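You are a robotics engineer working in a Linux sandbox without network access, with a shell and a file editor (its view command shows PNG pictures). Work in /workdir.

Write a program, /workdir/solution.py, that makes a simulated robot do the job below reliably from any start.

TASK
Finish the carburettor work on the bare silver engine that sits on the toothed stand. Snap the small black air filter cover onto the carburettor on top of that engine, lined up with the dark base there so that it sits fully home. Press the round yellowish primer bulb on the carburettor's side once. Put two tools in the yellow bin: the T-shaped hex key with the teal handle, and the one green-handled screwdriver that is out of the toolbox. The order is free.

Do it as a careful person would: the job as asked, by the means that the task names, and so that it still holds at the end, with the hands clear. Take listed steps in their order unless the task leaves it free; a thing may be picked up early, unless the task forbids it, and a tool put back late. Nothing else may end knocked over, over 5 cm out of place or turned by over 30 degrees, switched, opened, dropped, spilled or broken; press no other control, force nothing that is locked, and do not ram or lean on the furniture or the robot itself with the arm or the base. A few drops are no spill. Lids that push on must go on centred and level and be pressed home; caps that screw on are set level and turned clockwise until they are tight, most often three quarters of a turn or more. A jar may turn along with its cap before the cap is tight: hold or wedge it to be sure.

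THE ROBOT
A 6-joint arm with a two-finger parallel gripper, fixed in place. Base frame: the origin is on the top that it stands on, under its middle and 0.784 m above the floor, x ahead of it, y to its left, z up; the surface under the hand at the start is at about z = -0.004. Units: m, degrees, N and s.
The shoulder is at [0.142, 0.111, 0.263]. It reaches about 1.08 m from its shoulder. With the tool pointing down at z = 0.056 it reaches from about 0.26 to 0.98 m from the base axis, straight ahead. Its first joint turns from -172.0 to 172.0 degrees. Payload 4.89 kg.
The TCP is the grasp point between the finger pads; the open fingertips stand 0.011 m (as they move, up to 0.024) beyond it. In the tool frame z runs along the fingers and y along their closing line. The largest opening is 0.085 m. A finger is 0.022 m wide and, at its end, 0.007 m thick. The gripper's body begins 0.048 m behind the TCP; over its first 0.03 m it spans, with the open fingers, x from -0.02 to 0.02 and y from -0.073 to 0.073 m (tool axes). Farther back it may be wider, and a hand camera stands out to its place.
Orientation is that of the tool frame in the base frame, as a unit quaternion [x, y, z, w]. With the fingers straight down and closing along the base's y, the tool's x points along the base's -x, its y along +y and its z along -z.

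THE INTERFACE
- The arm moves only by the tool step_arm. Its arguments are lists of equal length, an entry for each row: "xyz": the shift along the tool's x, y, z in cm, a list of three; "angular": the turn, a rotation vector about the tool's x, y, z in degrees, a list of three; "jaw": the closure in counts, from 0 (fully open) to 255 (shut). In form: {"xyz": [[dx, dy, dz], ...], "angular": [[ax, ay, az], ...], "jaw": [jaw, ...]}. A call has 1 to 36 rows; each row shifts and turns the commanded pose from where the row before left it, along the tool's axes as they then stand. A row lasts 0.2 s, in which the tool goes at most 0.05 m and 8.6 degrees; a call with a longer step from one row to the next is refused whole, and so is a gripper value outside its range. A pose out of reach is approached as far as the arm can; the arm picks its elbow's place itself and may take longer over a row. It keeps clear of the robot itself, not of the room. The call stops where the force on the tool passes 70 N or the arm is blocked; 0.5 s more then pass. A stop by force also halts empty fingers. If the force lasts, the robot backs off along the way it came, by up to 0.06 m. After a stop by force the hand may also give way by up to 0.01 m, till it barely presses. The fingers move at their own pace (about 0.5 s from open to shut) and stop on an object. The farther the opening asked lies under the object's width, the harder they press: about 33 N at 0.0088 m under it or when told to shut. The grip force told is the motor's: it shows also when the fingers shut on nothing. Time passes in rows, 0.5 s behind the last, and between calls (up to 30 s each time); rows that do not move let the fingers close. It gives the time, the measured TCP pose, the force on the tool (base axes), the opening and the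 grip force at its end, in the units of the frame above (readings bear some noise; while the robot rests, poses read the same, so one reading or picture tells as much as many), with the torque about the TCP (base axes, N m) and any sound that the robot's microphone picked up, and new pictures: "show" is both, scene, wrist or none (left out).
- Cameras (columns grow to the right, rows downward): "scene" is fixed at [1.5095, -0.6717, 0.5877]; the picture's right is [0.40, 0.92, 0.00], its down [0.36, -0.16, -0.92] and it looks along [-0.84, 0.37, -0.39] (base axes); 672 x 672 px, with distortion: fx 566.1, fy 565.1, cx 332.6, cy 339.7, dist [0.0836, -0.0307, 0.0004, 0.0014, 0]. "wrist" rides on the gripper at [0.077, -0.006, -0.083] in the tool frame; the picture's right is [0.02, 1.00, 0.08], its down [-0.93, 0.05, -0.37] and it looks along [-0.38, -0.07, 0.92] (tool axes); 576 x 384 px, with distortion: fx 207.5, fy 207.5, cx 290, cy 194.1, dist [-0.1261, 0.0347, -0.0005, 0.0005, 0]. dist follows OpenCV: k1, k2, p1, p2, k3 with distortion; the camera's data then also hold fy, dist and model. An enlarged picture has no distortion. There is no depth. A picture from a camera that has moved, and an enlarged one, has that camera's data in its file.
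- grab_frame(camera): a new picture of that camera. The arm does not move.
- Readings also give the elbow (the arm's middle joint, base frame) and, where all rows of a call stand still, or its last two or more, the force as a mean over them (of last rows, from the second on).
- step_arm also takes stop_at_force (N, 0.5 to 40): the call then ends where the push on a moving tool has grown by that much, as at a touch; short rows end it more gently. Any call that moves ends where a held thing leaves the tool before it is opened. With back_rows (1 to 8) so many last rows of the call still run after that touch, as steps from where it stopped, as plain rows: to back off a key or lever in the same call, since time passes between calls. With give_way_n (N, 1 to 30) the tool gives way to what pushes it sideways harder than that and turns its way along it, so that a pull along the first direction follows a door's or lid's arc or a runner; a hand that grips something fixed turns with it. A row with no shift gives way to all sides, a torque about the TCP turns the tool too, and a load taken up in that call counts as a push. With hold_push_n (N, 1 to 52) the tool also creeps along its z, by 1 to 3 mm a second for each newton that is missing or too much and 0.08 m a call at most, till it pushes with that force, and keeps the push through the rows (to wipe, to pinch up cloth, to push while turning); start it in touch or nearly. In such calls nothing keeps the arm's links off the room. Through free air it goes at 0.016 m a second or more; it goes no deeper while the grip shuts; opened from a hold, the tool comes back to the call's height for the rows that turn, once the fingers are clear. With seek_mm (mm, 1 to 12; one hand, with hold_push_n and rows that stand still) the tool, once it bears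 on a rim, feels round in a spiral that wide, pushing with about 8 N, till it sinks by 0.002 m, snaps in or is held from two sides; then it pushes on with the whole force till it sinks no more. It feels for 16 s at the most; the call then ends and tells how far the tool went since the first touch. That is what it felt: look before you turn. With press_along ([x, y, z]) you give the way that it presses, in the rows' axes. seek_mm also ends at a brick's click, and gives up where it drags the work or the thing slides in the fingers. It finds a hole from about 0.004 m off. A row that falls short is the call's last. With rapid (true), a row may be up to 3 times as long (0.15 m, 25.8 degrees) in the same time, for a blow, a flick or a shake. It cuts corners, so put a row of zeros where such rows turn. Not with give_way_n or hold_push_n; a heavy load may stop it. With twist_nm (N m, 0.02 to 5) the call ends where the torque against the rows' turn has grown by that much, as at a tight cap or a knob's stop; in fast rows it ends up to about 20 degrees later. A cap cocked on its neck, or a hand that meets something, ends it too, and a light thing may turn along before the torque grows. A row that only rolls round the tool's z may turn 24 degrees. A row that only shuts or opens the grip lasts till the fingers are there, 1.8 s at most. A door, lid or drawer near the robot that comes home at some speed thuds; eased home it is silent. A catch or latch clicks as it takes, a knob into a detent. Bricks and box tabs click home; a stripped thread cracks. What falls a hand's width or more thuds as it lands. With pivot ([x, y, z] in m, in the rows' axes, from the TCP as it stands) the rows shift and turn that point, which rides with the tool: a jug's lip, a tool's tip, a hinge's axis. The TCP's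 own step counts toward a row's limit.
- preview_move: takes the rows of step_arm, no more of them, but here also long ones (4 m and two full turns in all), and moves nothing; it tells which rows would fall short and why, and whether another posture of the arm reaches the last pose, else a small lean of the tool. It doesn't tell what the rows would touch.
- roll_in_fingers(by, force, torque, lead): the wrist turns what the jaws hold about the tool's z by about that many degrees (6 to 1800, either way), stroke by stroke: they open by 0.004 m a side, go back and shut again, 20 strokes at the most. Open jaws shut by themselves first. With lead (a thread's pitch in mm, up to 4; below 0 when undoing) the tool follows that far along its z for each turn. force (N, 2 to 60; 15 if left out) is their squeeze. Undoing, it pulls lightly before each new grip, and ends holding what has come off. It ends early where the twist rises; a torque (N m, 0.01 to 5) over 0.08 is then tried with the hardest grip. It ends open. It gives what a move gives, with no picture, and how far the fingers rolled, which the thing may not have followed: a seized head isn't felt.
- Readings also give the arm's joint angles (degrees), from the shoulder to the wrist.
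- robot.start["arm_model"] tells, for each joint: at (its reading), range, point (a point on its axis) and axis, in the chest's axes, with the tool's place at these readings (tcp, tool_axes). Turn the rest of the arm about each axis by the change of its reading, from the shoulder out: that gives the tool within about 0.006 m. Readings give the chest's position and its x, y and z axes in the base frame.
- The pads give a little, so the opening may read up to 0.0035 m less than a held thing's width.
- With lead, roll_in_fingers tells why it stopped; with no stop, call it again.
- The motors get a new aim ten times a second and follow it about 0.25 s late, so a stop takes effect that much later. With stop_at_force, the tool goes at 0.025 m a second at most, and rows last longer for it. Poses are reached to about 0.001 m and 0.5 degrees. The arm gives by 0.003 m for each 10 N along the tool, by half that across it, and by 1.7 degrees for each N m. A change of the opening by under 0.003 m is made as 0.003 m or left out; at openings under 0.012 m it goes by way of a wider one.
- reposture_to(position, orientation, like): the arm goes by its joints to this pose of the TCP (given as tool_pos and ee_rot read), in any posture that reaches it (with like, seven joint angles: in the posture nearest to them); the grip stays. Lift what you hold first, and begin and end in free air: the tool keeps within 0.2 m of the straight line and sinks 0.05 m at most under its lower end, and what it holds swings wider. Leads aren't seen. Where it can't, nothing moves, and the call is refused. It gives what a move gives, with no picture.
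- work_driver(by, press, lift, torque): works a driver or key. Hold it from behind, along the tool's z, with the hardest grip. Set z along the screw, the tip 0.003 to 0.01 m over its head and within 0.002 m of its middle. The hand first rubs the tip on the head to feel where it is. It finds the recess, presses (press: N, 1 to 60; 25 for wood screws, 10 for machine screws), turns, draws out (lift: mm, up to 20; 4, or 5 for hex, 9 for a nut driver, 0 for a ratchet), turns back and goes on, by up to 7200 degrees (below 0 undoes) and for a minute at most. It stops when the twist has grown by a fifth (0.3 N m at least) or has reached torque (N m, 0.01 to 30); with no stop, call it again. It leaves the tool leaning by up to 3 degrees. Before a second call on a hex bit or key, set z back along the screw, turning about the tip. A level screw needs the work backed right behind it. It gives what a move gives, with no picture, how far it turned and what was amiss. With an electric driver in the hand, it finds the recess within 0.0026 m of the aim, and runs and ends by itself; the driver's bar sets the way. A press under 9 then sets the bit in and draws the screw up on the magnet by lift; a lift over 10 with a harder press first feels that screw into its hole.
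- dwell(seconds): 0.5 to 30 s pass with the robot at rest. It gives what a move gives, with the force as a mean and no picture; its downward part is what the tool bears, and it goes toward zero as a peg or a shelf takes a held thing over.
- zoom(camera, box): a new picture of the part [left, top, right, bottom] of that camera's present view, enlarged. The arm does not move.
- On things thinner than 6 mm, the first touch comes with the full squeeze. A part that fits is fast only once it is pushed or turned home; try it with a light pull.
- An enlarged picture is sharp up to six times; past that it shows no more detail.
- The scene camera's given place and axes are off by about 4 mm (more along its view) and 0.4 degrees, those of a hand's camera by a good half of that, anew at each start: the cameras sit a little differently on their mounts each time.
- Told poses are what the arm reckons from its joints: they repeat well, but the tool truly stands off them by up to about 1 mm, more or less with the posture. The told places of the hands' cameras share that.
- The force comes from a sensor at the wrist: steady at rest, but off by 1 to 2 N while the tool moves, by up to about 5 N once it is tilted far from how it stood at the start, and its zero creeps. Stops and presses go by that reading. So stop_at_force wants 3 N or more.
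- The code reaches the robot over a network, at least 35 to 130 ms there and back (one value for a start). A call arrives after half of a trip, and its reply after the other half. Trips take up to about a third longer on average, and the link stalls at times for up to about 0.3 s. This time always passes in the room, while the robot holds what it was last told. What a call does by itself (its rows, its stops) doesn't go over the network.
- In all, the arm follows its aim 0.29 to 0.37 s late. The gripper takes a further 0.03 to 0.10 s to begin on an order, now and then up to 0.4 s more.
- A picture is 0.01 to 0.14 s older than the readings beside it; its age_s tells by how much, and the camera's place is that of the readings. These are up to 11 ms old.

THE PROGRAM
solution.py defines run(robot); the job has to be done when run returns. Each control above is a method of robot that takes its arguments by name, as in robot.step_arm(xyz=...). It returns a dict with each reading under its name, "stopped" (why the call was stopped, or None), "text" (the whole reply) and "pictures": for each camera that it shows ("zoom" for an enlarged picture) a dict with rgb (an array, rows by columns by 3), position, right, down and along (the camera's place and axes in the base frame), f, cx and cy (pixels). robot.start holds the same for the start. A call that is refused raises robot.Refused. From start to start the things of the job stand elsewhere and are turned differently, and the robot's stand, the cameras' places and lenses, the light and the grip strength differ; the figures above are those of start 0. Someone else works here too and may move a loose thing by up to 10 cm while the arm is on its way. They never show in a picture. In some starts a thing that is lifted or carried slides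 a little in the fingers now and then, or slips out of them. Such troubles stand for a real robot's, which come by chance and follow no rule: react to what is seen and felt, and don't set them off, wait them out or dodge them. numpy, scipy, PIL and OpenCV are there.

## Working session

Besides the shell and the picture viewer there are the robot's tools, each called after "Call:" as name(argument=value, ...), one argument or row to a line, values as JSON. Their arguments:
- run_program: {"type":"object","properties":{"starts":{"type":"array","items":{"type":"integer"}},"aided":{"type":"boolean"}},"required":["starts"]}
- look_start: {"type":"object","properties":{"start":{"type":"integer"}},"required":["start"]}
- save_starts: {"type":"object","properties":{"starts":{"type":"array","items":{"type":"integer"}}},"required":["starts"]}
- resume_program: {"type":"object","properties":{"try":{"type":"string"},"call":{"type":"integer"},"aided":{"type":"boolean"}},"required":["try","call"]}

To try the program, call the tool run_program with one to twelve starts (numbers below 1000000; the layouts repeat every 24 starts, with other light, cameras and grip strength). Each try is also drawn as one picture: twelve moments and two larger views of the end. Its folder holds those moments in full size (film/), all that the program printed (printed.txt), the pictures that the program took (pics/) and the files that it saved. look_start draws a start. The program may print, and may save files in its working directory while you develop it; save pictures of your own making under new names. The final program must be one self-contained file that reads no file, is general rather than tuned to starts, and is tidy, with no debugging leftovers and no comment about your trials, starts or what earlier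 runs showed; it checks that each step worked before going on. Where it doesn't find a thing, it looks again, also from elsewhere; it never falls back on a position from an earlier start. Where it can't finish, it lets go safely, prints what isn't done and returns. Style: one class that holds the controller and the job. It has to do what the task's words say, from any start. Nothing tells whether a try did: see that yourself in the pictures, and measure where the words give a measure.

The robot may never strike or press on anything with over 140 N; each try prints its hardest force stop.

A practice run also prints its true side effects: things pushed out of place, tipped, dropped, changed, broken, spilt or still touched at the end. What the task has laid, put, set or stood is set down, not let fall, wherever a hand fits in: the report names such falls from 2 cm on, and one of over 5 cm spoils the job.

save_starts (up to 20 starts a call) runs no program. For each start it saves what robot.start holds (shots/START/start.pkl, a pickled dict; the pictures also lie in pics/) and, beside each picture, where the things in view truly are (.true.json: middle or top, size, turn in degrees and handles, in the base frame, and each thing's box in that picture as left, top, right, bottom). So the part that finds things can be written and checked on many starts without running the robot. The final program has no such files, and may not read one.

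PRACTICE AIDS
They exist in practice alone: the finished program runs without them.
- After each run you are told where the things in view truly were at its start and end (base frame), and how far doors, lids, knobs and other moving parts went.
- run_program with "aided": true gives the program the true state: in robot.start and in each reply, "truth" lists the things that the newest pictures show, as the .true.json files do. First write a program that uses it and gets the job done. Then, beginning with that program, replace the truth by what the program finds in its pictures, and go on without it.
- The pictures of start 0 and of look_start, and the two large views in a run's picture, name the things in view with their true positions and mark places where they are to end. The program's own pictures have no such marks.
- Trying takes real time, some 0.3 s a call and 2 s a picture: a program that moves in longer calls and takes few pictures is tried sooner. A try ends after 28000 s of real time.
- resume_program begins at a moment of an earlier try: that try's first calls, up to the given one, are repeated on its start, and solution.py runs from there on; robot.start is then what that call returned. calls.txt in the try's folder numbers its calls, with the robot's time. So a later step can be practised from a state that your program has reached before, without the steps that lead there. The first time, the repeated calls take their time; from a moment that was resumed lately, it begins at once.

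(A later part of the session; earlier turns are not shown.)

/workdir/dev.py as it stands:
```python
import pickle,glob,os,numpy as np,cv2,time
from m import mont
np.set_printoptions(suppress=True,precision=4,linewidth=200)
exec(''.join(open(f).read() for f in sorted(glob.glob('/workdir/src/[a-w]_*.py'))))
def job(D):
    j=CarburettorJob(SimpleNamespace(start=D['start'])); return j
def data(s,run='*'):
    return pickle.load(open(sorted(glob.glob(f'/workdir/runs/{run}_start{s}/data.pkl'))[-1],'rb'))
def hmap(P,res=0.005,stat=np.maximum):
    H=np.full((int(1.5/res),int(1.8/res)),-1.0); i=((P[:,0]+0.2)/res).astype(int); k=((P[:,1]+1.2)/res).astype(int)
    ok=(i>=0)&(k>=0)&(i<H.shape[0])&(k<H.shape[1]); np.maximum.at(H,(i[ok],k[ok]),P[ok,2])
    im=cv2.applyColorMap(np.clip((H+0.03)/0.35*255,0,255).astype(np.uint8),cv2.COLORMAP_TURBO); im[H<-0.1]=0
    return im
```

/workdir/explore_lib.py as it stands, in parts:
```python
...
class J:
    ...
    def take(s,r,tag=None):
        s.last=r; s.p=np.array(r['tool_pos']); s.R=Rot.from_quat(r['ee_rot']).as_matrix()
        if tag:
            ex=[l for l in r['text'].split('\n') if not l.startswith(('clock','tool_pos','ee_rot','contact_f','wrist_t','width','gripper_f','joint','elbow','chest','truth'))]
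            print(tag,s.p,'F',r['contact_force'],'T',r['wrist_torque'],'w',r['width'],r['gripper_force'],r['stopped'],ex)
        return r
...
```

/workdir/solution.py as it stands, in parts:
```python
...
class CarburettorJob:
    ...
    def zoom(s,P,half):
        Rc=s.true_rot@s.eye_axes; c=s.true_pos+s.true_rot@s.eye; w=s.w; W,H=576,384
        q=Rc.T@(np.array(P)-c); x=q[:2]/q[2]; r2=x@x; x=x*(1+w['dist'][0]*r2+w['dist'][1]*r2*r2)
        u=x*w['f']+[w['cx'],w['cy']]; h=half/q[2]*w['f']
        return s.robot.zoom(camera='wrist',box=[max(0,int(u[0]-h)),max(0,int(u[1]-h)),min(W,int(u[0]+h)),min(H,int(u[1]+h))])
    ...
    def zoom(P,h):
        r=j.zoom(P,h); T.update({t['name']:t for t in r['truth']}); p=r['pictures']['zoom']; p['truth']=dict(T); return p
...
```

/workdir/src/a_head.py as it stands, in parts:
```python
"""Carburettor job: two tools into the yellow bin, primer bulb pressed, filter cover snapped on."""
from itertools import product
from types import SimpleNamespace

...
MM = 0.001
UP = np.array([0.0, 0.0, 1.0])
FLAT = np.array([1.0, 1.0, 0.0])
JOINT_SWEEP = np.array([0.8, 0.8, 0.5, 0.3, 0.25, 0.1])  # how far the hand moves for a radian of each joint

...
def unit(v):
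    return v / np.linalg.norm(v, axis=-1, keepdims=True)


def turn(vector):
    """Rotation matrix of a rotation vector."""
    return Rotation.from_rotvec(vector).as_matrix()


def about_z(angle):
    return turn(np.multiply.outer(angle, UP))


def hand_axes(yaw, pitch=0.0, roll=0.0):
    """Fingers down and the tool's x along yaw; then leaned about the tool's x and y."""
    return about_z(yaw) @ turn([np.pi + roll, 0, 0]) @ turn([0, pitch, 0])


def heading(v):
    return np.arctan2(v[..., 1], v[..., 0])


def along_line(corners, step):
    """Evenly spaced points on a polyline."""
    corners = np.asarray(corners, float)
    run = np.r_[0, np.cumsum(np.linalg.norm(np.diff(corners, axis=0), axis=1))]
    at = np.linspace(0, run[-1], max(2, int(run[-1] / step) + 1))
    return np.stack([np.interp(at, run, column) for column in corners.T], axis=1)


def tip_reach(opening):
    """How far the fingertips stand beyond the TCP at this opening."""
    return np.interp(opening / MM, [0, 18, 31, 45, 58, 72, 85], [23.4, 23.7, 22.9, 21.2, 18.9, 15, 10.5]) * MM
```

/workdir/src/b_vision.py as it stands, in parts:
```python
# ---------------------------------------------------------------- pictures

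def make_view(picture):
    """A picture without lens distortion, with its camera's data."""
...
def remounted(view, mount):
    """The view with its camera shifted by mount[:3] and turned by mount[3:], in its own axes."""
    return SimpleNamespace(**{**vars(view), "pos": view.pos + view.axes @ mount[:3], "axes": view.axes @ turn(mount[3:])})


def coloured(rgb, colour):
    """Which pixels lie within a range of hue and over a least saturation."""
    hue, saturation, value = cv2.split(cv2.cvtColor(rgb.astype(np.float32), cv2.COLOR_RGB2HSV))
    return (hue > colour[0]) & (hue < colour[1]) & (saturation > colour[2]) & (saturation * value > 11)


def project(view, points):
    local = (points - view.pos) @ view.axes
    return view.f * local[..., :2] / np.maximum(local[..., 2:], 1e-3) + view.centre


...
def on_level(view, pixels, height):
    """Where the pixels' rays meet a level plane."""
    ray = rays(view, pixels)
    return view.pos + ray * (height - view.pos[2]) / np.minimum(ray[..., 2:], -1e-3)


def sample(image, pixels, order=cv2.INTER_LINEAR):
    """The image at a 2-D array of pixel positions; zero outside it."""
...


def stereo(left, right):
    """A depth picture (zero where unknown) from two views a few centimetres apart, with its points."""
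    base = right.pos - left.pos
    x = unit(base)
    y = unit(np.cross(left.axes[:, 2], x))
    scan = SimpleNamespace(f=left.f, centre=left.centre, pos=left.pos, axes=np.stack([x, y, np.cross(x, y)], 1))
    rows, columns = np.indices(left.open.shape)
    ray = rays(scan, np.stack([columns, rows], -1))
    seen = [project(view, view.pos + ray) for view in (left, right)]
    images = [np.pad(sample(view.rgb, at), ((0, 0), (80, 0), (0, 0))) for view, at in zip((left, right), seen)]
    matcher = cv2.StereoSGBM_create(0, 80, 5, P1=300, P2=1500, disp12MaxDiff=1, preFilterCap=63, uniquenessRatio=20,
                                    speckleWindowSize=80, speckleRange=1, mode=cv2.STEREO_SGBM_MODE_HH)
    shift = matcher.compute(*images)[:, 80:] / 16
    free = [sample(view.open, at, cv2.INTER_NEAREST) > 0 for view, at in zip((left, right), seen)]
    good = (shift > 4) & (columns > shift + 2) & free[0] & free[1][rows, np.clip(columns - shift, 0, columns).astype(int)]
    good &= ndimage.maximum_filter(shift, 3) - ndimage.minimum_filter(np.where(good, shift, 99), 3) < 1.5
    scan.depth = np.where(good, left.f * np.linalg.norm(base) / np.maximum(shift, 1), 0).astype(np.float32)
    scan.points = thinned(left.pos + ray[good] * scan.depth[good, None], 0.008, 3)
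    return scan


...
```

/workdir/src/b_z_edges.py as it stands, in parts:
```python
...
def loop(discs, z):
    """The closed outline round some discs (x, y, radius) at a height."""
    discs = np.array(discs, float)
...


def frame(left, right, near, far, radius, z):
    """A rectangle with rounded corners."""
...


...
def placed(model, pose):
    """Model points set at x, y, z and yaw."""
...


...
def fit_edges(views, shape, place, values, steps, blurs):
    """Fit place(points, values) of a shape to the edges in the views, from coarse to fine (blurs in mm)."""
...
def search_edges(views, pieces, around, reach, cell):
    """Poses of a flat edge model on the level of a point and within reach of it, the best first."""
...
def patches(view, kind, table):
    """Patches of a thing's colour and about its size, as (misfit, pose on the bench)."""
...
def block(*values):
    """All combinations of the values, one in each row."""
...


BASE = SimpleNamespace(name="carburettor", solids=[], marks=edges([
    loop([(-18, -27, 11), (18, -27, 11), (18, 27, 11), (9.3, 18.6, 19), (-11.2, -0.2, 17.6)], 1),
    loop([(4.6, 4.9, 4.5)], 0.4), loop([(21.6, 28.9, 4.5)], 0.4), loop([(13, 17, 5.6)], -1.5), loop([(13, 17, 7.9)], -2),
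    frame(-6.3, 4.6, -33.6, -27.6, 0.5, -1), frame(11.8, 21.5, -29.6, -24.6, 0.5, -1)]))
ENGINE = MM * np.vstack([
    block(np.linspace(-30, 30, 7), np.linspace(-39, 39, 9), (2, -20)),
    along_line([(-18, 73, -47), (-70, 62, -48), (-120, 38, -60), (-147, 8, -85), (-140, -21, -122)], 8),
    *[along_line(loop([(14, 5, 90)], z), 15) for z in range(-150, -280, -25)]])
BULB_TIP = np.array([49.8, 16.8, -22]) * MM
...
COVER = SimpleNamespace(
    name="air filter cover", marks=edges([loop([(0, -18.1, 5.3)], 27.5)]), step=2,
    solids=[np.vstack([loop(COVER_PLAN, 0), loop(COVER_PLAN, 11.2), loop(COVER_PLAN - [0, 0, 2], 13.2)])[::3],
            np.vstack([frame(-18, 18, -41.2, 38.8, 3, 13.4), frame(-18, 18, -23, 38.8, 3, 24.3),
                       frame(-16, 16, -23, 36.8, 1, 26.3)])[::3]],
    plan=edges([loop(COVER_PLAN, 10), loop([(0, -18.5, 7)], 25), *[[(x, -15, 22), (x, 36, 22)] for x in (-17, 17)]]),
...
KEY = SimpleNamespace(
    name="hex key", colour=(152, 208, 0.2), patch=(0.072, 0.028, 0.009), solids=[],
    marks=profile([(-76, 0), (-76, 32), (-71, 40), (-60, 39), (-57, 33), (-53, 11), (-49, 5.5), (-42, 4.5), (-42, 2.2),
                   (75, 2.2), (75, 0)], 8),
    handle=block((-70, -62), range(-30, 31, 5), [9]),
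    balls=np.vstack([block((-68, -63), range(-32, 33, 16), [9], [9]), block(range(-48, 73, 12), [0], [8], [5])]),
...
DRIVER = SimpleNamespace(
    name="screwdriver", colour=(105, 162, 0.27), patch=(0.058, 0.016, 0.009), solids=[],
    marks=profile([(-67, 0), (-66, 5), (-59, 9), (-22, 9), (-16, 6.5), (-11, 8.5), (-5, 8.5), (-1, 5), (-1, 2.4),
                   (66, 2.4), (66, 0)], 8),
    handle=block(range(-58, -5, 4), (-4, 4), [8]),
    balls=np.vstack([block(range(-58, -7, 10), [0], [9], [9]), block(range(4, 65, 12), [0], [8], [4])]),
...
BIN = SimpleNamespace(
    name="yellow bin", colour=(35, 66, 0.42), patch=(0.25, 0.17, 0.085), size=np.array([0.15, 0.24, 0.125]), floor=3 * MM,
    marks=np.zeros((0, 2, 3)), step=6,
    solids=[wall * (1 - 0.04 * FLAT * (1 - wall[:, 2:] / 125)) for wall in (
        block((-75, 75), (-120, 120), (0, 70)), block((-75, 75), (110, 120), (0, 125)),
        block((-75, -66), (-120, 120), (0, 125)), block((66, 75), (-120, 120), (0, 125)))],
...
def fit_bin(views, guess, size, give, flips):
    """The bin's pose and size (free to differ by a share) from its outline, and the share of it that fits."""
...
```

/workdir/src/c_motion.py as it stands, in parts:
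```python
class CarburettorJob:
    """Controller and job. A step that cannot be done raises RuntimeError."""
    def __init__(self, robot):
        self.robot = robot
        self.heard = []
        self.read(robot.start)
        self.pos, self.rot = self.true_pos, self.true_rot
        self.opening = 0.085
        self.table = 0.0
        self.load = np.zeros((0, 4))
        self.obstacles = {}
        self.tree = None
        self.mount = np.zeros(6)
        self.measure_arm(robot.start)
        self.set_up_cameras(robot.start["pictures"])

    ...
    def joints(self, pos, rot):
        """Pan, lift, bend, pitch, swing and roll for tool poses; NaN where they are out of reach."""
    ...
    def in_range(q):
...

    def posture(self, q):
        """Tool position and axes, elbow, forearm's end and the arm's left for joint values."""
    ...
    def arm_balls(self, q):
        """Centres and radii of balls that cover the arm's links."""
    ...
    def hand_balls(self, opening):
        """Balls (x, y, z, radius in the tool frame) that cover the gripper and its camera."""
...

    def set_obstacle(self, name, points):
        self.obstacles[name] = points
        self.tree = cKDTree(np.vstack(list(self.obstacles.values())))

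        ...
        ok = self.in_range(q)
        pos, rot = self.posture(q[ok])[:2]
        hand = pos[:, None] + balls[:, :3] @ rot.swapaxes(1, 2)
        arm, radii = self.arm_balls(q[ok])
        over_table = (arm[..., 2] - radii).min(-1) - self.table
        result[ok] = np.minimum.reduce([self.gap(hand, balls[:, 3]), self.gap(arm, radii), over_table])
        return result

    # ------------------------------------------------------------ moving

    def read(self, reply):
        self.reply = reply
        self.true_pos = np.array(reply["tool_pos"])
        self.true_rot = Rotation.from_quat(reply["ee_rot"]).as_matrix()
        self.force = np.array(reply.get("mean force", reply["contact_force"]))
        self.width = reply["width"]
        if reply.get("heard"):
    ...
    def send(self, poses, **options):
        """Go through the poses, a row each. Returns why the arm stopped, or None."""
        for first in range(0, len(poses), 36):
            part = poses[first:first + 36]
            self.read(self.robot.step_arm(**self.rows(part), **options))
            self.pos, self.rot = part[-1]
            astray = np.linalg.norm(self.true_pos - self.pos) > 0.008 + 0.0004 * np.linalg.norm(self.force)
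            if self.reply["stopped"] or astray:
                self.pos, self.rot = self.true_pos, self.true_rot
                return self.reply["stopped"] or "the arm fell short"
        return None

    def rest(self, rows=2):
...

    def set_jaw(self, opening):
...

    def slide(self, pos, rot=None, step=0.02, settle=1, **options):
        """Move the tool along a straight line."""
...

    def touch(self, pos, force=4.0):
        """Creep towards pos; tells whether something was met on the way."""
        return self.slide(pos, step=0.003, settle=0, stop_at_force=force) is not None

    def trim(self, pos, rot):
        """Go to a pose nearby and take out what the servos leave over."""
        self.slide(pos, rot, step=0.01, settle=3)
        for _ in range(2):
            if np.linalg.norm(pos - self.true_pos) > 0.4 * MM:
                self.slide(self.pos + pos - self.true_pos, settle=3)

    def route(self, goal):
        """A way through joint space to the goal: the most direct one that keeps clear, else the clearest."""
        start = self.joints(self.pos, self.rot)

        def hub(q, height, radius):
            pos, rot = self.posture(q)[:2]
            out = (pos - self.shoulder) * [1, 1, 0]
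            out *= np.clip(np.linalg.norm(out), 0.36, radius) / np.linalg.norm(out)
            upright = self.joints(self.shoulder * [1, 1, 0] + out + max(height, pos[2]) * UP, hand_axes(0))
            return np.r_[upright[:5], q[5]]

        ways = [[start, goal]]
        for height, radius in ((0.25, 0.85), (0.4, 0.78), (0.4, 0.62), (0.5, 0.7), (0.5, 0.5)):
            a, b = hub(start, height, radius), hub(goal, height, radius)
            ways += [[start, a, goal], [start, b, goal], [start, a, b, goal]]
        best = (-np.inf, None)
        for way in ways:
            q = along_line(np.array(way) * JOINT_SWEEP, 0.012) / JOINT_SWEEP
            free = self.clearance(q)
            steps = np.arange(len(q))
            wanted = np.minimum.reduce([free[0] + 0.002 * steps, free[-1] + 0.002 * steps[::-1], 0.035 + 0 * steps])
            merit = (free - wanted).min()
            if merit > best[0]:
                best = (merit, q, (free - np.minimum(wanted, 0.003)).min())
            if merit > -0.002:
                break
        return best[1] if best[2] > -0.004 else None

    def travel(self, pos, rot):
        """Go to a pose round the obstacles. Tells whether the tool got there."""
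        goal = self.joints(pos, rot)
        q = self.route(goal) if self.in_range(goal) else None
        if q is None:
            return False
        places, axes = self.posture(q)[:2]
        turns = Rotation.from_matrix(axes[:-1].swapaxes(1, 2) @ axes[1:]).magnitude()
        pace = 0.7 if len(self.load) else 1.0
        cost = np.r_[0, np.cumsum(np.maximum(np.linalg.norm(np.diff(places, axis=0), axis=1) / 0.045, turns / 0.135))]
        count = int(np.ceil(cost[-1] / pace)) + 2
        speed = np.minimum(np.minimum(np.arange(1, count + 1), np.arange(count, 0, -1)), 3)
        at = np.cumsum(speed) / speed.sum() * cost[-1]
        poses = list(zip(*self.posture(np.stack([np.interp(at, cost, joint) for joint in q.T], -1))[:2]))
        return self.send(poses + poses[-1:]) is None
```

View /workdir/v/a.png

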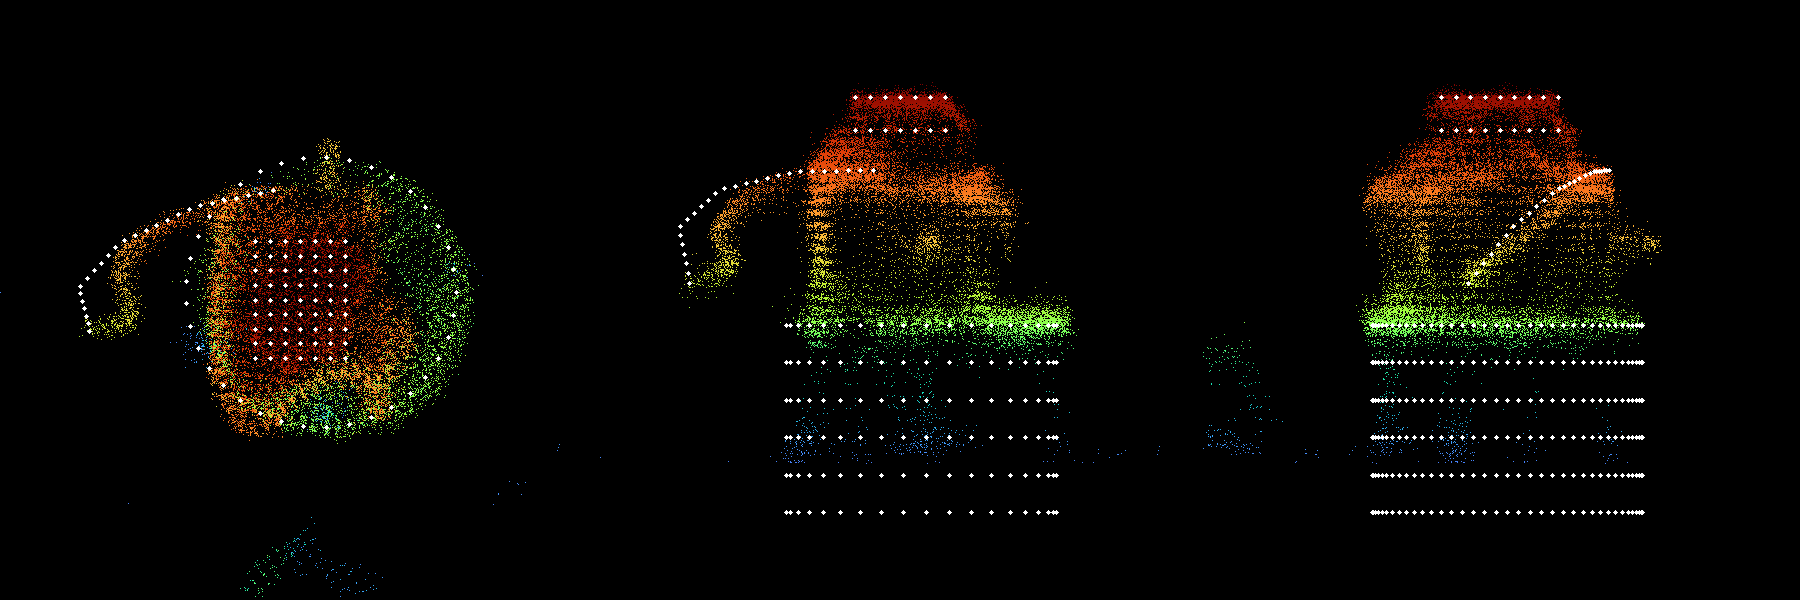

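```bash
cd /workdir && python - <<'E'
s=open('src/b_z_edges.py').read()
s=s.replace("""    along_line([(-18, 73, -47), (-70, 62, -48), (-120, 38, -60), (-147, 8, -85), (-140, -21, -122)], 8),
    *[along_line(loop([(14, 5, 90)], z), 15) for z in range(-150, -280, -25)]])""","""    along_line([(-18, 73, -48), (-70, 62, -51), (-107, 42, -65), (-123, 20, -88), (-117, -14, -117), (-144, -23, -125)], 8),
    *[along_line(frame(-58, 58, -82, 70, 15, z), 15) for z in range(-55, -150, -25)],
    *[along_line(loop([(20, 4, 88)], z), 15) for z in range(-150, -280, -25)]])""")
open('src/b_z_edges.py','w').write(s)

s=open('src/b_vision.py').read()
a=s.index("    scan.points = thinned")
s=s[:a]+'''    scan.nearest = ndimage.minimum_filter(np.where(good, scan.depth, 9), 3) % 9
    scan.points = thinned(left.pos + ray[good] * scan.depth[good, None], 0.008, 3)
    scan.noise = 0.008 + 0.07 * ((scan.points - scan.pos) @ scan.axes[:, 2]) ** 2
    return scan


def thinned(points, cell, least=1):
    """The mean point of each cell that holds at least so many points."""
    keys = (np.floor(points / cell).astype(np.int64) + 4096) @ [2 ** 26, 2 ** 13, 1]
    _, index, count = np.unique(keys, return_inverse=True, return_counts=True)
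    means = np.stack([np.bincount(index, column) for column in points.T], -1) / count[:, None]
    return means[count >= least]


def agreed(points, scans):
    """The points that the scans confirm rather than see through; near scans count most."""
    votes = np.zeros(len(points))
    for scan in scans:
        depth = (points - scan.pos) @ scan.axes[:, 2]
        pixels = np.round(project(scan, points)).astype(int)
        within = (depth > 0.1) & (pixels >= 0).all(1) & (pixels < scan.depth.shape[::-1]).all(1)
        column, row = pixels[within].T
        depth = depth[within]
        slack = 0.008 + 0.07 * depth ** 2
        met, passed = abs(scan.depth[row, column] - depth) < slack, scan.nearest[row, column] > depth + 1.5 * slack
        votes[within] += (met - 1.5 * passed) / np.maximum(depth, 0.3) ** 2
    return points[votes > 0]


'''
open('src/b_vision.py','w').write(s)

s=open('src/a_head.py').read()
s=s.replace('''    return about_z(yaw) @ turn([np.pi + roll, 0, 0]) @ turn([0, pitch, 0])
''','''    return about_z(yaw) @ turn(np.multiply.outer(np.pi + roll, [1, 0, 0])) @ turn(np.multiply.outer(pitch, [0, 1, 0]))


def apart(a, b):
    """Distance as seen from above."""
    return np.hypot(a[..., 0] - b[..., 0], a[..., 1] - b[..., 1])
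''')
open('src/a_head.py','w').write(s)

s=open('src/c_motion.py').read()
s=s.replace('''        self.load = np.zeros((0, 4))
        self.obstacles = {}
        self.tree = None
        self.mount = np.zeros(6)
''','''        self.held = None
        self.poses, self.known = {}, {}
        self.bin_size = self.bin_home = None
        self.room = np.zeros((0, 3))
        self.tree = cKDTree(self.room)
''')
a=s.index("    def set_obstacle"); b=s.index("    # ------------------------------------------------------------ moving")
s=s[:a]+'''    def body(self, opening=None, hold=None):
        """Balls that cover the hand and what it holds."""
        hold = hold or self.held
        balls = self.hand_balls(self.width if opening is None else opening)
        if hold is None:
            return balls
        return np.vstack([balls, np.c_[hold.pos + hold.balls[:, :3] @ hold.rot.T, hold.balls[:, 3]]])

    def gap(self, centres, radii):
        """Least free distance (up to 4 cm) between each set of balls and the obstacles."""
        distance = self.tree.query(centres, distance_upper_bound=0.04 + np.max(radii))[0]
        return np.minimum((distance - radii).min(-1), 0.04)

    def clearance(self, q, balls):
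        """Free distance round the arm and round balls that ride with the tool; -1 where the joints can't do it."""
        result = np.full(q.shape[:-1], -1.0)
        ok = self.in_range(q)
        pos, rot = self.posture(q[ok])[:2]
        hand = pos[:, None] + balls[:, :3] @ rot.swapaxes(1, 2)
        arm, radii = self.arm_balls(q[ok])
        over_table = (arm[..., 2] - radii).min(-1) - self.table
        result[ok] = np.minimum.reduce([self.gap(hand, balls[:, 3]), self.gap(arm, radii + 0.005), over_table])
        return result

    def rank(self, pos, rot, cost, balls, way, wanted=0.012, least=0.0, count=1):
        """The cheapest poses that are clear, also along a way from them: their indices and costs with crowding."""
        way = np.broadcast_to(way, pos.shape)
        order = np.flatnonzero(self.in_range(self.joints(pos, rot)) & self.in_range(self.joints(pos + way, rot)))
        order = order[np.argsort(cost[order], kind="stable")]
        total = np.full(len(pos), np.inf)
        for first in range(0, len(order), 600):
            live = order[first:first + 600]
            if np.sum(total < cost[live[0]]) >= count:
                break
            free = np.full(len(live), wanted)
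            for share in np.linspace(0, 1, 2 + int(np.linalg.norm(way[live], axis=1).max() / 0.025)):
                free = np.minimum(free, self.clearance(self.joints(pos[live] + share * way[live], rot[live]), balls))
                live, free = live[free > least], free[free > least]
            total[live] = cost[live] + (1 - free / wanted) ** 2
        best = np.argsort(total)[:min(count, np.isfinite(total).sum())]
        return best, total[best]

'''+s[b:]
s=s.replace('''            self.pos, self.rot = part[-1]
            astray = np.linalg.norm(self.true_pos - self.pos) > 0.008 + 0.0004 * np.linalg.norm(self.force)
            if self.reply["stopped"] or astray:
                self.pos, self.rot = self.true_pos, self.true_rot
                return self.reply["stopped"] or "the arm fell short"
        return None
''','''            astray = np.linalg.norm(self.true_pos - part[-1][0]) > 0.008 + 0.0004 * np.linalg.norm(self.force)
            stop = self.reply["stopped"] or ("the arm fell short" if astray else None)
            self.pos, self.rot = (self.true_pos, self.true_rot) if stop else part[-1]
            if self.held and self.width < 0.3 * self.held.width:
                name, self.held = self.held.kind.name, None
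                self.lose(name)
                raise RuntimeError(f"the {name} slipped out of the fingers")
            if stop:
                return stop
        return None
''')
s=s.replace("free = self.clearance(q)\n","free = self.clearance(q, self.body())\n")
s=s.replace('''        """Go to a pose round the obstacles. Tells whether the tool got there."""''','''        """Go to a pose round the obstacles."""''')
s=s.replace('''        if q is None:
            return False
''','''        if q is None:
            raise RuntimeError("no clear way for the arm")
''').replace("pace = 0.7 if len(self.load) else 1.0","pace = 0.7 if self.held else 1.0")
s=s.replace('''        return self.send(poses + poses[-1:]) is None
''','''        stop = self.send(poses + 2 * poses[-1:])
        if stop:
            raise RuntimeError(f"stopped on the way: {stop}")
''').replace("[1, 1, 0]","FLAT")
open('src/c_motion.py','w').write(s)
E
cat > src/d_cam.py <<'E'
    # ------------------------------------------------------------ looking

    def set_up_cameras(self, pictures):
        self.lens = pictures["wrist"]
        self.mount = np.zeros(6)
        view, scene = make_view(self.lens), make_view(pictures["scene"])
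        self.eye, self.eye_axes = self.rot.T @ (view.pos - self.pos), self.rot.T @ view.axes
        self.views, self.scans, self.news = [scene], [], {}
        watched = on_level(scene, scene.centre, 0.1)
        self.bearing = heading(unit((watched - self.shoulder) * FLAT) + unit((self.pos - self.shoulder) * FLAT))
        self.stations = list(np.radians(np.arange(-90, 91, 30)))

    def hand_view(self, picture):
        """A view of the hand's camera, with the part that the gripper hides marked."""
        view = make_view(picture)
        riding = SimpleNamespace(f=view.f, centre=view.centre, pos=self.eye, axes=self.eye_axes)
        half, tip = self.width / 2, tip_reach(self.width)
        boxes = [block([-0.022, 0.022], [-0.08, 0.08], [-0.07, -0.048])]
        for side in (1, -1):
            boxes += [block([-0.013, 0.013], side * (half + np.array([-0.002, 0.016])), [tip - 0.04, tip + 0.002]),
                      block([-0.02, 0.02], side * (half + np.array([-0.002, 0.036])), [-0.06, tip - 0.034])]
        for box in boxes:
            cv2.fillConvexPoly(view.open, cv2.convexHull(project(remounted(riding, self.mount), box).astype(np.int32)), 0)
        return remounted(view, self.mount)

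    def picture(self):
        return self.hand_view(self.robot.grab_frame(camera="wrist")["pictures"]["wrist"])

    def close_up(self, point, half):
        """An enlarged view of what lies round a point."""
        local = ((point[:3] - self.true_pos) @ self.true_rot - self.eye) @ self.eye_axes
        flat = local[:2] / local[2]
        flat *= np.polyval([self.lens["dist"][1], self.lens["dist"][0], 1], flat @ flat)
        size = np.array(self.lens["rgb"].shape[1::-1])
        middle = np.clip(flat * self.lens["f"] + [self.lens["cx"], self.lens["cy"]], 0, size)
        box = np.clip(middle + np.array([[-1], [1]]) * half * self.lens["f"] / local[2], 0, size)
        return self.hand_view(self.robot.zoom(camera="wrist", box=box.astype(int).ravel().tolist())["pictures"]["zoom"])

    def look_at(self, point, distance, yaw=None):
        """Bring the hand's camera over a point, as steeply as the arm can; with a yaw, about that way round."""
        point = point[:3]
        yaws, lean, side, aim, farther = block(np.radians(range(0, 360, 20)), np.arange(0, 0.9, 0.2), (0, -0.9, 0.9),
                                               (-0.2, 0.1, -0.45), (1, 1.3)).T
        rot = turn(lean[:, None] * about_z(heading(point - self.shoulder) + side - np.pi / 2)[..., 0]) @ hand_axes(yaws)
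        sight = unit(rot[..., 2] + aim[:, None] * rot[..., 0])
        pos = point - sight * distance * farther[:, None] - rot @ self.eye
        twist = abs(self.joints(pos, rot)[:, 5] - self.joints(self.pos, self.rot)[5])
        cost = 2 * np.arccos(np.minimum(-sight[:, 2], 0.98)) + lean + 2 * abs(aim + 0.2) + 2 * farther
        cost += 0.1 * twist if yaw is None else np.arccos(np.cos(yaws - yaw))
        cost += 3 * (self.gap(point - sight[:, None] * np.arange(0.08, distance, 0.02)[:, None], 0.02) < 0)
        for best in self.rank(pos, rot, cost, self.body(None if self.held else 0.085), 0, 0.03, 0.01, 4)[0]:
            if self.route(self.joints(pos[best], rot[best])) is not None:
                self.travel(pos[best], rot[best])
                if not self.held and self.opening < 0.085:
                    self.set_jaw(0.085)
                return True
        return False

    def scan(self):
        """Two pictures from a few centimetres apart, for the map of the room."""
        step = 0.045 * self.rot @ self.eye_axes[:, 0]
        free = self.clearance(self.joints(self.pos + [step, -step], np.stack([self.rot] * 2)), self.body())
        side = 1 if free[0] >= min(free[1], 0.02) else -1
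        pair = [self.picture()]
        self.views.append(pair[0])
        if free.max() > 0.005:
            self.slide(self.pos + side * step, step=0.046, settle=2)
            pair.append(self.picture())
            self.scans.append(stereo(*pair[::side]))
            points = np.vstack([scan.points[scan.points[:, 2] > self.table + scan.noise] for scan in self.scans])
            self.room = agreed(thinned(points[apart(points, self.shoulder) < 1.4], 0.007), self.scans)
            self.map_obstacles()
        return pair

    def survey(self, within=np.pi):
        """Scan the nearest part of the bench that has not been looked at. Tells whether there was one."""
        bearing = min(self.stations, key=lambda angle: abs(angle - self.bearing), default=np.inf)
        if abs(bearing - self.bearing) > within:
            return False
        self.stations.remove(bearing)
        for radius, lean in sorted([(0.45, 0), (0.74, 0.15)], key=lambda at: abs(at[0] - apart(self.pos, self.shoulder))):
            pos, rot = self.shoulder * FLAT + about_z(bearing) @ [radius, 0, 0.48], hand_axes(bearing + np.pi, -lean)
            goal = self.joints(pos, rot)
            if self.in_range(goal) and self.route(goal) is not None:
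                self.travel(pos, rot)
                self.scan()
        return True

    def note(self, kind, pose):
        """Remember where a thing is, and the points that it takes up."""
        if kind is BIN:
            points = BIN.walls * MM * self.bin_size / BIN.size
        elif kind is BASE:
            points = ENGINE
        else:
            ways = unit(block((-1, 0, 1), (-1, 0, 1), (0.01, 1)))
            points = MM * np.vstack(kind.balls[:, None, :3] + kind.balls[:, None, 3:] * ways)
        self.poses[kind.name], self.known[kind.name] = pose, placed(points, pose)
        self.map_obstacles()

    def lose(self, name):
        """Forget where a thing was; it is to be sought under the hand first."""
        self.known.pop(name, None)
        self.poses[name] = np.r_[self.true_pos[:2], self.table, 0]
        self.news[name] = len(self.views)

    def map_obstacles(self, without=None):
        """Obstacles are the things whose shape is known, and elsewhere the scanned points."""
        room = self.room
        for name, points in self.known.items():
            room = room[cKDTree(points).query(room, distance_upper_bound=0.018)[0] > 0.018]
            if name == BIN.name:
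                room = room[~self.over_bin(room, 0.025) | (room[:, 2] > self.table + 0.2)]
        skipped = without or self.held and self.held.kind
        self.tree = cKDTree(np.vstack([room, *(self.known[name] for name in self.known if not skipped or name != skipped.name)]))

    def over_bin(self, points, margin=0.0):
        pose = self.poses[BIN.name]
        return (abs((points[..., :3] - pose[:3]) @ about_z(pose[3])) < self.bin_size / 2 + margin)[..., :2].all(-1)

    def ground(self, spot, radius, scans=None):
        """Heights over the bench of the scanned points round a spot."""
        return np.hstack([scan.points[apart(scan.points, spot) < radius, 2] - self.table for scan in scans or self.scans])

    def on_bare_bench(self, spot):
        heights = self.ground(spot, 0.08)
        return len(heights) < 20 or np.mean(abs(heights) < 0.014) > 0.35 * np.mean(heights < 0.1)

    # ------------------------------------------------------------ finding

    def sightings(self, kind):
        """Places where the pictures so far suggest that a thing is, the likeliest first."""
        last = self.poses.get(kind.name)
        if last is not None:
            yield last
        views = self.views[self.news.get(kind.name, 0):]
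        if kind is BASE:
            heights = self.room[:, 2] - self.table
            tall, tops = self.room[heights > 0.2], self.room[(heights > 0.26) & (heights < 0.33)]
            for top in tops[np.argsort(-cKDTree(tall).query_ball_point(tops, 0.09, return_length=True))]:
                yield np.median(tops[apart(tops, top) < 0.08], axis=0)
        elif kind is COVER:
            around = np.r_[(self.poses.get(BASE.name, self.pos) if last is None else last)[:2], self.table]
            steep = [view for view in views if view.axes[2, 2] < -0.6]
            for reach in (0.3, 0.7) if steep else ():
                yield from filter(self.on_bare_bench, search_edges(steep, kind.plan, around, reach, 0.0025)[:3])
        else:
            seen = [patch for view in views for patch in patches(view, kind, self.table) if apart(patch[1], self.shoulder) < 1.35]
            merits = [sum(1 - misfit for misfit, other in seen if apart(other, spot) < 0.4 * kind.patch[0]) - own
                      - (0 if last is None else 5 * apart(spot, last)) for own, spot in seen]
            spots = [seen[index][1] for index in np.argsort(merits)[::-1]]
            yield from spots if kind is BIN else filter(self.on_bare_bench, spots)

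    def locate(self, kind, spot, reach=0.06):
        """A thing's pose near a spot from one close-up, or None if it is not there."""
        if kind is BASE:
            view = self.close_up(spot, 0.05 + reach / 2)
            for guess in search_edges([view], kind.marks, spot[:3], reach, 0.001)[:1]:
                pose, merit = fit_edges([view], kind, placed, guess, [1, 1, 3, 25], [1, 0.6, 0.3])
                log("base", pose, merit)
                if merit > 0.75:
                    self.base_view = view
                    return pose
            return None
        view = self.close_up(spot, reach + (0.045 if kind is COVER else 0.07))
        for guess in search_edges([view], kind.plan if kind is COVER else kind.marks, spot[:3], reach, 0.0014)[:3]:
            values, merit = fit_edges([view], kind, lambda points, v: placed(points, np.insert(v, 2, spot[2])),
                                      guess[[0, 1, 3]], [1, 1, 20], [1.2, 0.6] if kind is COVER else [2.5, 1.4, 0.7])
            pose = np.insert(values, 2, spot[2])
            share = 1 if kind is COVER else coloured(sample(view.rgb, project(view, placed(kind.handle * MM, pose))[None]), kind.colour).mean()
            log(kind.name, pose, merit, share)
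            if merit > (0.85 if kind is COVER else 0.6) and share > 0.35:
                return pose
        return None

    def locate_bin(self, views, spot):
        """The bin's pose from views that show it whole, or None; its size is measured the first time."""
        for _, guess in sorted(patches(views[0], BIN, self.table), key=lambda patch: apart(patch[1], spot))[:1]:
            new = self.bin_size is None
            pose, size, merit = fit_bin(views, guess, BIN.size if new else self.bin_size, 0.05 if new else 0.002, (0, np.pi))
            log("bin", pose, size, merit)
            if merit > 0.45:
                self.bin_size = size
                return pose
        return None

    def find(self, kind):
        """Look for a thing until a close look confirms it."""
        tried = []
        for _ in range(12):
            spot = next((spot for spot in self.sightings(kind) if sum(apart(spot, old) < 0.04 for old in tried) < 1 + len(tried) // 4), None)
            if spot is None or len(tried) % 3 == 2:
                self.views.append(make_view(self.robot.grab_frame(camera="scene")["pictures"]["scene"]))
                self.survey(1.7)
            tried.append(self.shoulder if spot is None else spot)
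            distance = 0.43 if kind is BIN else 0.24 if kind is BASE else 0.3
            if spot is None or not self.look_at(spot + (0.04 * np.r_[UP, 0] if kind is BIN else 0), distance, None if len(tried) < 4 else 2.0 * len(tried)):
                continue
            pair = self.scan()
            pose = self.locate_bin(pair, spot) if kind is BIN else self.locate(kind, spot, 0.06 if kind is BASE else 0.085)
            if pose is not None and (kind in (BIN, BASE) or self.on_bare_bench(pose)):
                self.note(kind, pose)
                return pose
        raise LookupError(f"the {kind.name} is nowhere to be seen")

    def calibrate(self):
        """Find how the hand's camera really sits from the carburettor's base, seen from several sides."""
        pose = self.find(BASE)
        corners = block((-0.03, 0.03), (-0.03, 0.03), [0])
        shots = [(self.base_view, project(self.base_view, placed(corners, pose)))]
        for twist in (-1.8, 0, 1.8):
            if self.look_at(pose, 0.15, heading(self.shoulder - pose[:3]) + twist):
                seen = self.locate(BASE, pose, 0.02)
                if seen is not None:
                    shots.append((self.base_view, project(self.base_view, placed(corners, seen))))

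        def misses(v):
            off = [(project(remounted(view, v[4:]), placed(corners, v[:4])) - pixels) * np.linalg.norm(view.pos - pose[:3]) / view.f
                   for view, pixels in shots]
            return np.r_[np.ravel(off) / 0.0003, v[4:] / [0.002, 0.002, 0.003, 0.004, 0.004, 0.004]]

        best = least_squares(misses, np.r_[pose, self.mount], loss="soft_l1", f_scale=2, x_scale=MM).x
        log("mount", best[4:] * 1000, "res", abs(misses(best)).max())
        self.mount = best[4:]
        self.note(BASE, best[:4])

    def feel_bench(self):
        """Touch the bench at a free spot: that gives its height, and how far along the hand the camera sits."""
        radius, bearing = block(np.arange(0.45, 0.8, 0.04), self.bearing + np.arange(-0.7, 0.71, 0.1)).T
        spots = self.shoulder * FLAT + radius[:, None] * about_z(bearing)[..., 0] + self.table * UP
        rot = hand_axes(bearing + np.pi)
        rough = np.array([2 - np.mean(np.r_[abs(self.ground(spot, 0.09)) < 0.012, np.zeros(20)]) for spot in spots])
        for kind in (KEY, DRIVER):
            rough += 0.03 / (0.01 + apart(spots, next(self.sightings(kind), self.shoulder)))
        for best in self.rank(spots + 0.025 * UP, rot, 3 * rough, self.body(0.085), 0.15 * UP, 0.04, 0.02)[0]:
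            self.travel(spots[best] + 0.13 * UP, rot[best])
            self.scan()
            seen = self.table + np.median(self.ground(spots[best], 0.09, self.scans[-1:]))
            self.opening = 0
            self.slide(spots[best] * FLAT + (seen + tip_reach(0) + 0.012) * UP, step=0.03, settle=3)
            felt = self.press_on(-UP, 4, 0.024)
            if felt:
                self.table = self.true_pos[2] - tip_reach(0)
                self.mount[:3] += (seen - self.table) * self.eye_axes[2]
                self.note(BASE, self.poses[BASE.name] + (self.table - seen) * np.r_[UP, 0])
            else:
                self.table = seen
            log("table", seen, self.table, felt)
            self.slide(self.pos + 0.1 * UP, step=0.04, settle=0)

E
cat > src/e_handle.py <<'E'
    # ------------------------------------------------------------ handling

    def holds(self, kind, count):
        """Ways to grip a thing where it lies, the best first. A hold gives the thing's frame in the tool frame."""
        pose = self.poses[kind.name]
        if kind is BIN:
            x, y, z = self.bin_size / MM * [0.5, 0.5, 1] - [3, 3, 0]
            grips = [(side * x, share * y, 90, 4, 0.3 * abs(share), z - 28) for side in (-1, 1) for share in (-0.7, -0.35, 0, 0.35, 0.7)]
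            grips += [(share * x, -y, 0, 4, 0.2, 0.56 * z - 25) for share in (-0.4, 0, 0.4)]
            balls = np.c_[BIN.walls[::7] * self.bin_size / BIN.size, np.full(len(BIN.walls[::7]), 8)]
        else:
            grips, balls = [(*grip, 2) for grip in kind.grips], kind.balls
        flip, pitch, roll = np.radians(block((0, 180), range(-60, 61, 6), (0, -8, 8, -16, 16) if kind in (KEY, DRIVER) else [0])).T
        self.map_obstacles(without=None if kind is BIN else kind)
        found = []
        for x, y, way, width, cost, height in grips:
            width, rot = width * MM, hand_axes(np.radians(way) + flip, pitch, roll)
            opening = width + (0.03 if kind is BIN else 0.014 if kind is COVER else 0.018)
            pad = block(np.linspace(-11, 11, 9), [0], np.linspace(-20, 0, 9)) * MM + tip_reach(width) * UP
            pad = pad @ rot.swapaxes(1, 2)
            touching = pad[..., 2:] < pad[..., 2:].min(1, keepdims=True) + 0.01
            pos = [x * MM, y * MM, 0] - (pad * touching).sum(1) / touching.sum(1)
            pos[:, 2] = height * MM - pad[..., 2].min(1) + abs(np.sin(roll)) * (opening / 2 + 0.002)
            body = self.hand_balls(opening)
            bulky = body[body[:, 3] > 0.0075]
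            aloft = (pos[:, 2:] + rot[:, 2] @ bulky[:, :3].T - bulky[:, 3]).min(1) > 0.005
            pos, rot = pos[aloft], rot[aloft]
            best = self.rank(placed(pos, pose), about_z(pose[3]) @ rot, (cost + 1.2 * abs(pitch) + 3 * abs(roll))[aloft],
                             body, HOVER * UP, least=-0.002, count=count)
            found += [SimpleNamespace(kind=kind, pos=-pos[i] @ rot[i], rot=rot[i].T, balls=balls * MM, width=width,
                                      opening=opening, cost=total) for i, total in zip(*best)]
        self.map_obstacles(without=kind)
        return sorted(found, key=lambda hold: hold.cost)[:count]

    @staticmethod
    def hand_for(hold, pose):
        """The tool's position and axes that bring a held thing to a pose."""
        rot = about_z(pose[..., 3]) @ hold.rot.T
        return pose[..., :3] - rot @ hold.pos, rot

    def take(self, hold):
        """Grip a thing, after a last look from just over it."""
        kind = hold.kind
        pose = self.poses[kind.name]
        pos, rot = self.hand_for(hold, pose)
        self.map_obstacles()
        if self.clearance(self.joints(pos + HOVER * UP, rot)[None], self.body())[0] < 0.005:
            self.set_jaw(hold.opening)
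        self.travel(pos + HOVER * UP, rot)
        seen = self.check_bin() if kind is BIN else self.locate(kind, pose, 0.02)
        if seen is None or apart(seen, pose) > 0.01 or np.cos(seen[3] - pose[3]) < 0.98:
            raise RuntimeError(f"the {kind.name} is no longer where it was")
        self.note(kind, seen)
        pos, rot = self.hand_for(hold, seen)
        self.opening = hold.opening
        self.slide(pos + HOVER * UP, rot, settle=2)
        if self.slide(pos, step=0.005, stop_at_force=6) and self.true_pos[2] > pos[2] + 0.003:
            raise RuntimeError(f"the fingers met something over the {kind.name}")
        self.set_jaw(0)
        self.rest()
        log("gripped", kind.name, self.width, self.force, self.reply["gripper_force"], self.true_pos - pos)
        if not max(0.3 * hold.width, hold.width - 0.008) < self.width < hold.width + 0.01:
            self.set_jaw(hold.opening)
            raise RuntimeError(f"the fingers missed the {kind.name}")
        self.held = hold
        self.map_obstacles()

    def lift(self, height):
        """Rise by up to so much, as far as the arm reaches."""
        heights = np.linspace(0.005, height, 12)
        reached = self.in_range(self.joints(self.pos + heights[:, None] * UP, np.stack([self.rot] * len(heights))))
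        self.slide(self.pos + heights[reached].max(initial=0.005) * UP, settle=0)

    def put_down(self, pos, slack=0.012):
        """Lower the held thing to about pos until it is borne, and open the fingers."""
        hold = self.held
        if not self.slide(pos + 0.006 * UP, step=0.005, settle=2, stop_at_force=7) or self.true_pos[2] < pos[2] + slack:
            self.press_on(-UP, 5, self.true_pos[2] - pos[2] + 0.008)
        log("put down", hold.kind.name, self.true_pos - pos, self.force)
        if self.true_pos[2] > pos[2] + slack:
            raise RuntimeError(f"the {hold.kind.name} met something on its way down")
        self.release()

    def release(self):
        hold, self.held = self.held, None
        rot = self.true_rot @ hold.rot
        self.note(hold.kind, np.r_[self.true_pos + self.true_rot @ hold.pos, heading(rot[:, 0])])
        self.slide(self.true_pos + 0.5 * MM * UP, settle=0)
        self.set_jaw(hold.opening if hold.kind is BIN else self.width + RELEASE)

    def berth(self, hold):
        """The best tool pose for setting a held tool on the bin's floor, as position, axes and cost; or None."""
        pose = self.poses[BIN.name]
        yaw, tip, roll = block(np.radians(range(0, 360, 10)), (0, -0.12, 0.12, -0.24, 0.24), (0, -0.15, 0.15)).T
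        rot = about_z(pose[3] + yaw) @ turn(np.c_[roll, tip, 0 * tip]) @ hold.rot.T
        balls = self.body(hold.width + RELEASE, hold)
        height = (balls[:, 3] - rot[:, 2] @ balls[:, :3].T).max(1)
        middle = hold.pos + hold.rot @ np.r_[hold.kind.grips[0][:2], 8] * MM
        fall = height + rot[:, 2] @ middle - 0.008
        x, y, index = block(np.arange(-0.048, 0.05, 0.006), np.arange(-0.075, 0.08, 0.015), np.flatnonzero(fall < 0.015)).T
        index = index.astype(int)
        pos = placed(np.c_[x, y, BIN.floor + height[index]], pose)
        inside = self.over_bin(pos[:, None] + (balls[-len(hold.balls):, :3] @ rot.swapaxes(1, 2))[index], -0.012).all(1)
        pos, index = pos[inside], index[inside]
        cost = 60 * fall[index] + abs(roll[index]) + abs(tip[index])
        for best, total in zip(*self.rank(pos, rot[index], cost, balls, (self.bin_size[2] + 0.02) * UP, 0.01, -0.002)):
            return pos[best], rot[index[best]], total
        return None

    def check_bin(self):
        """The bin's pose if its outline is still where it was, else None."""
        known = self.poses[BIN.name]
        pose, _, merit = fit_bin([self.picture()], known, self.bin_size, 0.002, [0])
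        log("check bin", pose - known, merit)
        return known if merit > 0.35 and apart(pose, known) < 0.012 and np.cos(pose[3] - known[3]) > 0.995 else None

    def shift(self, kind, goals, cost):
        """Move a thing, just over the bench, to the cheapest of some poses that it can get to."""
        rise = (0.002 if kind is BIN else 0.012) * UP
        plans = []
        for hold in self.holds(kind, 60):
            start = self.hand_for(hold, self.poses[kind.name])[0]
            pos, rot = self.hand_for(hold, goals)
            for best, total in zip(*self.rank(pos + rise, rot, cost, self.body(hold.opening, hold), start - pos, 0.015, -0.002)):
                if self.in_range(self.joints(pos[best] + HOVER * UP, rot[best])):
                    plans.append((total + hold.cost, hold, pos[best], rot[best]))
            if len(plans) == 4:
                break
        if not plans:
            raise RuntimeError(f"the {kind.name} cannot be moved from where it is")
        _, hold, pos, rot = min(plans, key=lambda plan: plan[0])
        log("shift", kind.name, hold.pos, hold.cost, rot[:, 2])
        self.take(hold)
        self.slide(self.pos + rise, settle=0)
        self.slide(pos + rise, rot, step=0.012)
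        self.put_down(pos) if kind is not BIN else (self.slide(pos), self.release())
        self.lift(HOVER)

    def draw_nearer(self, kind):
        """Shift a thing to free bench nearby where an upright hand can work over it."""
        pose = self.poses[kind.name]
        length, way = block(np.arange(0.04, 0.3, 0.02), np.radians(range(0, 360, 15))).T
        goals = pose + np.c_[length[:, None] * about_z(way)[..., 0], 0 * way]
        reach = 0.07 if kind is BIN else 0.05
        round_goal = goals[:, None, :3] + block((-reach, reach), (-reach, reach), [0]) @ about_z(pose[3]).T * 0.7
        bench = np.vstack([scan.points[abs(scan.points[:, 2] - self.table) < 0.015] for scan in self.scans])
        good = (cKDTree(bench).query(round_goal)[0] < 0.04).all(1)
        self.map_obstacles(without=kind)
        free = np.full(len(goals), 0.03)
        for height in (0.05, 0.18):
            pos = round_goal + height * UP
            rot = hand_axes(heading(self.shoulder - pos).ravel()).reshape(*pos.shape, 3)
            free = np.minimum(free, self.clearance(self.joints(pos, rot), self.hand_balls(0.03)).min(1))
        good &= free > 0
        self.shift(kind, goals[good], (4 * length - 15 * free)[good])

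    # ------------------------------------------------------------ the job

    def get_bearings(self):
        while self.survey(0.8):
            self.table += np.median([height for height in self.ground(self.pos, 0.4) if abs(height) < 0.03] or [0])
        self.bearing = heading(next(self.sightings(BASE), self.pos) - self.shoulder)
        while self.survey(0.6):
            pass
        self.calibrate()
        self.feel_bench()

    def lies_in_bin(self, kind):
        """Look into the bin for a tool's handle."""
        self.find(BIN)
        view = self.views[-1]
        points = on_level(view, np.argwhere(coloured(view.rgb, kind.colour))[:, ::-1], self.table + 0.012)
        area = self.over_bin(points).sum() * ((view.pos[2] - self.table) / view.f) ** 2
        log("in bin", kind.name, area / np.prod(kind.patch[:2]))
        return area > 0.15 * np.prod(kind.patch[:2])

    def stow(self, kind):
        """Set a tool down in the bin."""
        for _ in range(4):
            if self.held:
                break
            self.find(kind)
            holds = self.holds(kind, 6)
            plans = [(hold.cost + berth[2], hold) for hold in holds if (berth := self.berth(hold))]
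            log("plans", [hold.cost for hold in holds], [plan[0] for plan in plans])
            if plans:
                self.take(min(plans, key=lambda plan: plan[0])[1])
                self.lift(HOVER)
            elif holds and holds[0].cost < 0.5 and self.bin_home is None:
                self.bin_home = self.find(BIN)
                self.draw_nearer(BIN)
                self.find(BIN)
            else:
                self.draw_nearer(kind)
        berth = self.held and self.berth(self.held)
        if not berth:
            raise RuntimeError(f"no way to set the {kind.name} into the bin")
        pos, rot, _ = berth
        log("berth", (pos - self.poses[BIN.name][:3]) @ about_z(self.poses[BIN.name][3]), np.degrees(heading(rot[:, 0]) - self.poses[BIN.name][3]), rot[:, 2], _)
        self.travel(pos + (self.bin_size[2] + 0.02) * UP, rot)
        if self.check_bin() is None:
            self.find(BIN)
            raise RuntimeError("the bin is no longer where it was")
        self.put_down(pos)
        self.lift(self.bin_size[2] + 0.02)
        if not self.lies_in_bin(kind):
            raise RuntimeError(f"the {kind.name} is not to be seen in the bin")

E
python - <<'E'
s=open('/workdir/src/c_motion.py').read()
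a=s.index("    def touch(self"); b=s.index("    def trim")
s=s[:a]+'''    def press_on(self, way, force, limit, step=1.5 * MM):
        """Edge along a way until it takes so much force. Tells whether it did before the limit."""
        for _ in range(int(limit / step) + 1):
            if (self.free_force - self.force) @ way > force:
                return True
            self.slide(self.pos + step * way, settle=2)
        return False

'''+s[b:]
s=s.replace('''            raise RuntimeError(f"stopped on the way: {stop}")
''','''            raise RuntimeError(f"stopped on the way: {stop}")
        self.free_force = self.force
''').replace("        self.opening = 0.085\n","        self.free_force = self.force\n        self.opening = 0.085\n")
open('/workdir/src/c_motion.py','w').write(s)
s=open('/workdir/src/a_head.py').read()
s=s.replace("JOINT_SWEEP =","HOVER = 0.07  # height over a grip from which the last look is taken\nRELEASE = 0.012  # how much the fingers open to let go\nJOINT_SWEEP =").replace("from itertools import product\n","")
open('/workdir/src/a_head.py','w').write(s)
E
cat > src/y_log.py <<'E'

np.set_printoptions(suppress=True, precision=4, linewidth=200)
def log(*a):
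    print(*[np.round(x, 4) if isinstance(x, (float, np.floating, list)) else x for x in a])
E
cat > mk.sh <<'E'
#!/bin/bash
# usage: mk.sh [main-file]
cd /workdir; cat src/[a-w]_*.py src/y_log.py ${1:-src/z_main.py} > solution.py; python -c "import ast;ast.parse(open('solution.py').read())"
E
chmod +x mk.sh
cat > x1.py <<'E'
def run(robot):
    j=CarburettorJob(robot)
    j.get_bearings()
    j.find(BIN)
    for k in (KEY,DRIVER):
        j.stow(k)
E
./mk.sh x1.py; sed -i 's/\[a-w\]_\*.py/[a-wy]_*.py/' dev.py; python -c "import dev"; grep -n "in (KEY\|in (BIN" src/*.py
```

```text
src/d_cam.py:201:            if pose is not None and (kind in (BIN, BASE) or self.on_bare_bench(pose)):
src/d_cam.py:233:        for kind in (KEY, DRIVER):
src/e_handle.py:13:        flip, pitch, roll = np.radians(block((0, 180), range(-60, 61, 6), (0, -8, 8, -16, 16) if kind in (KEY, DRIVER) else [0])).T
```

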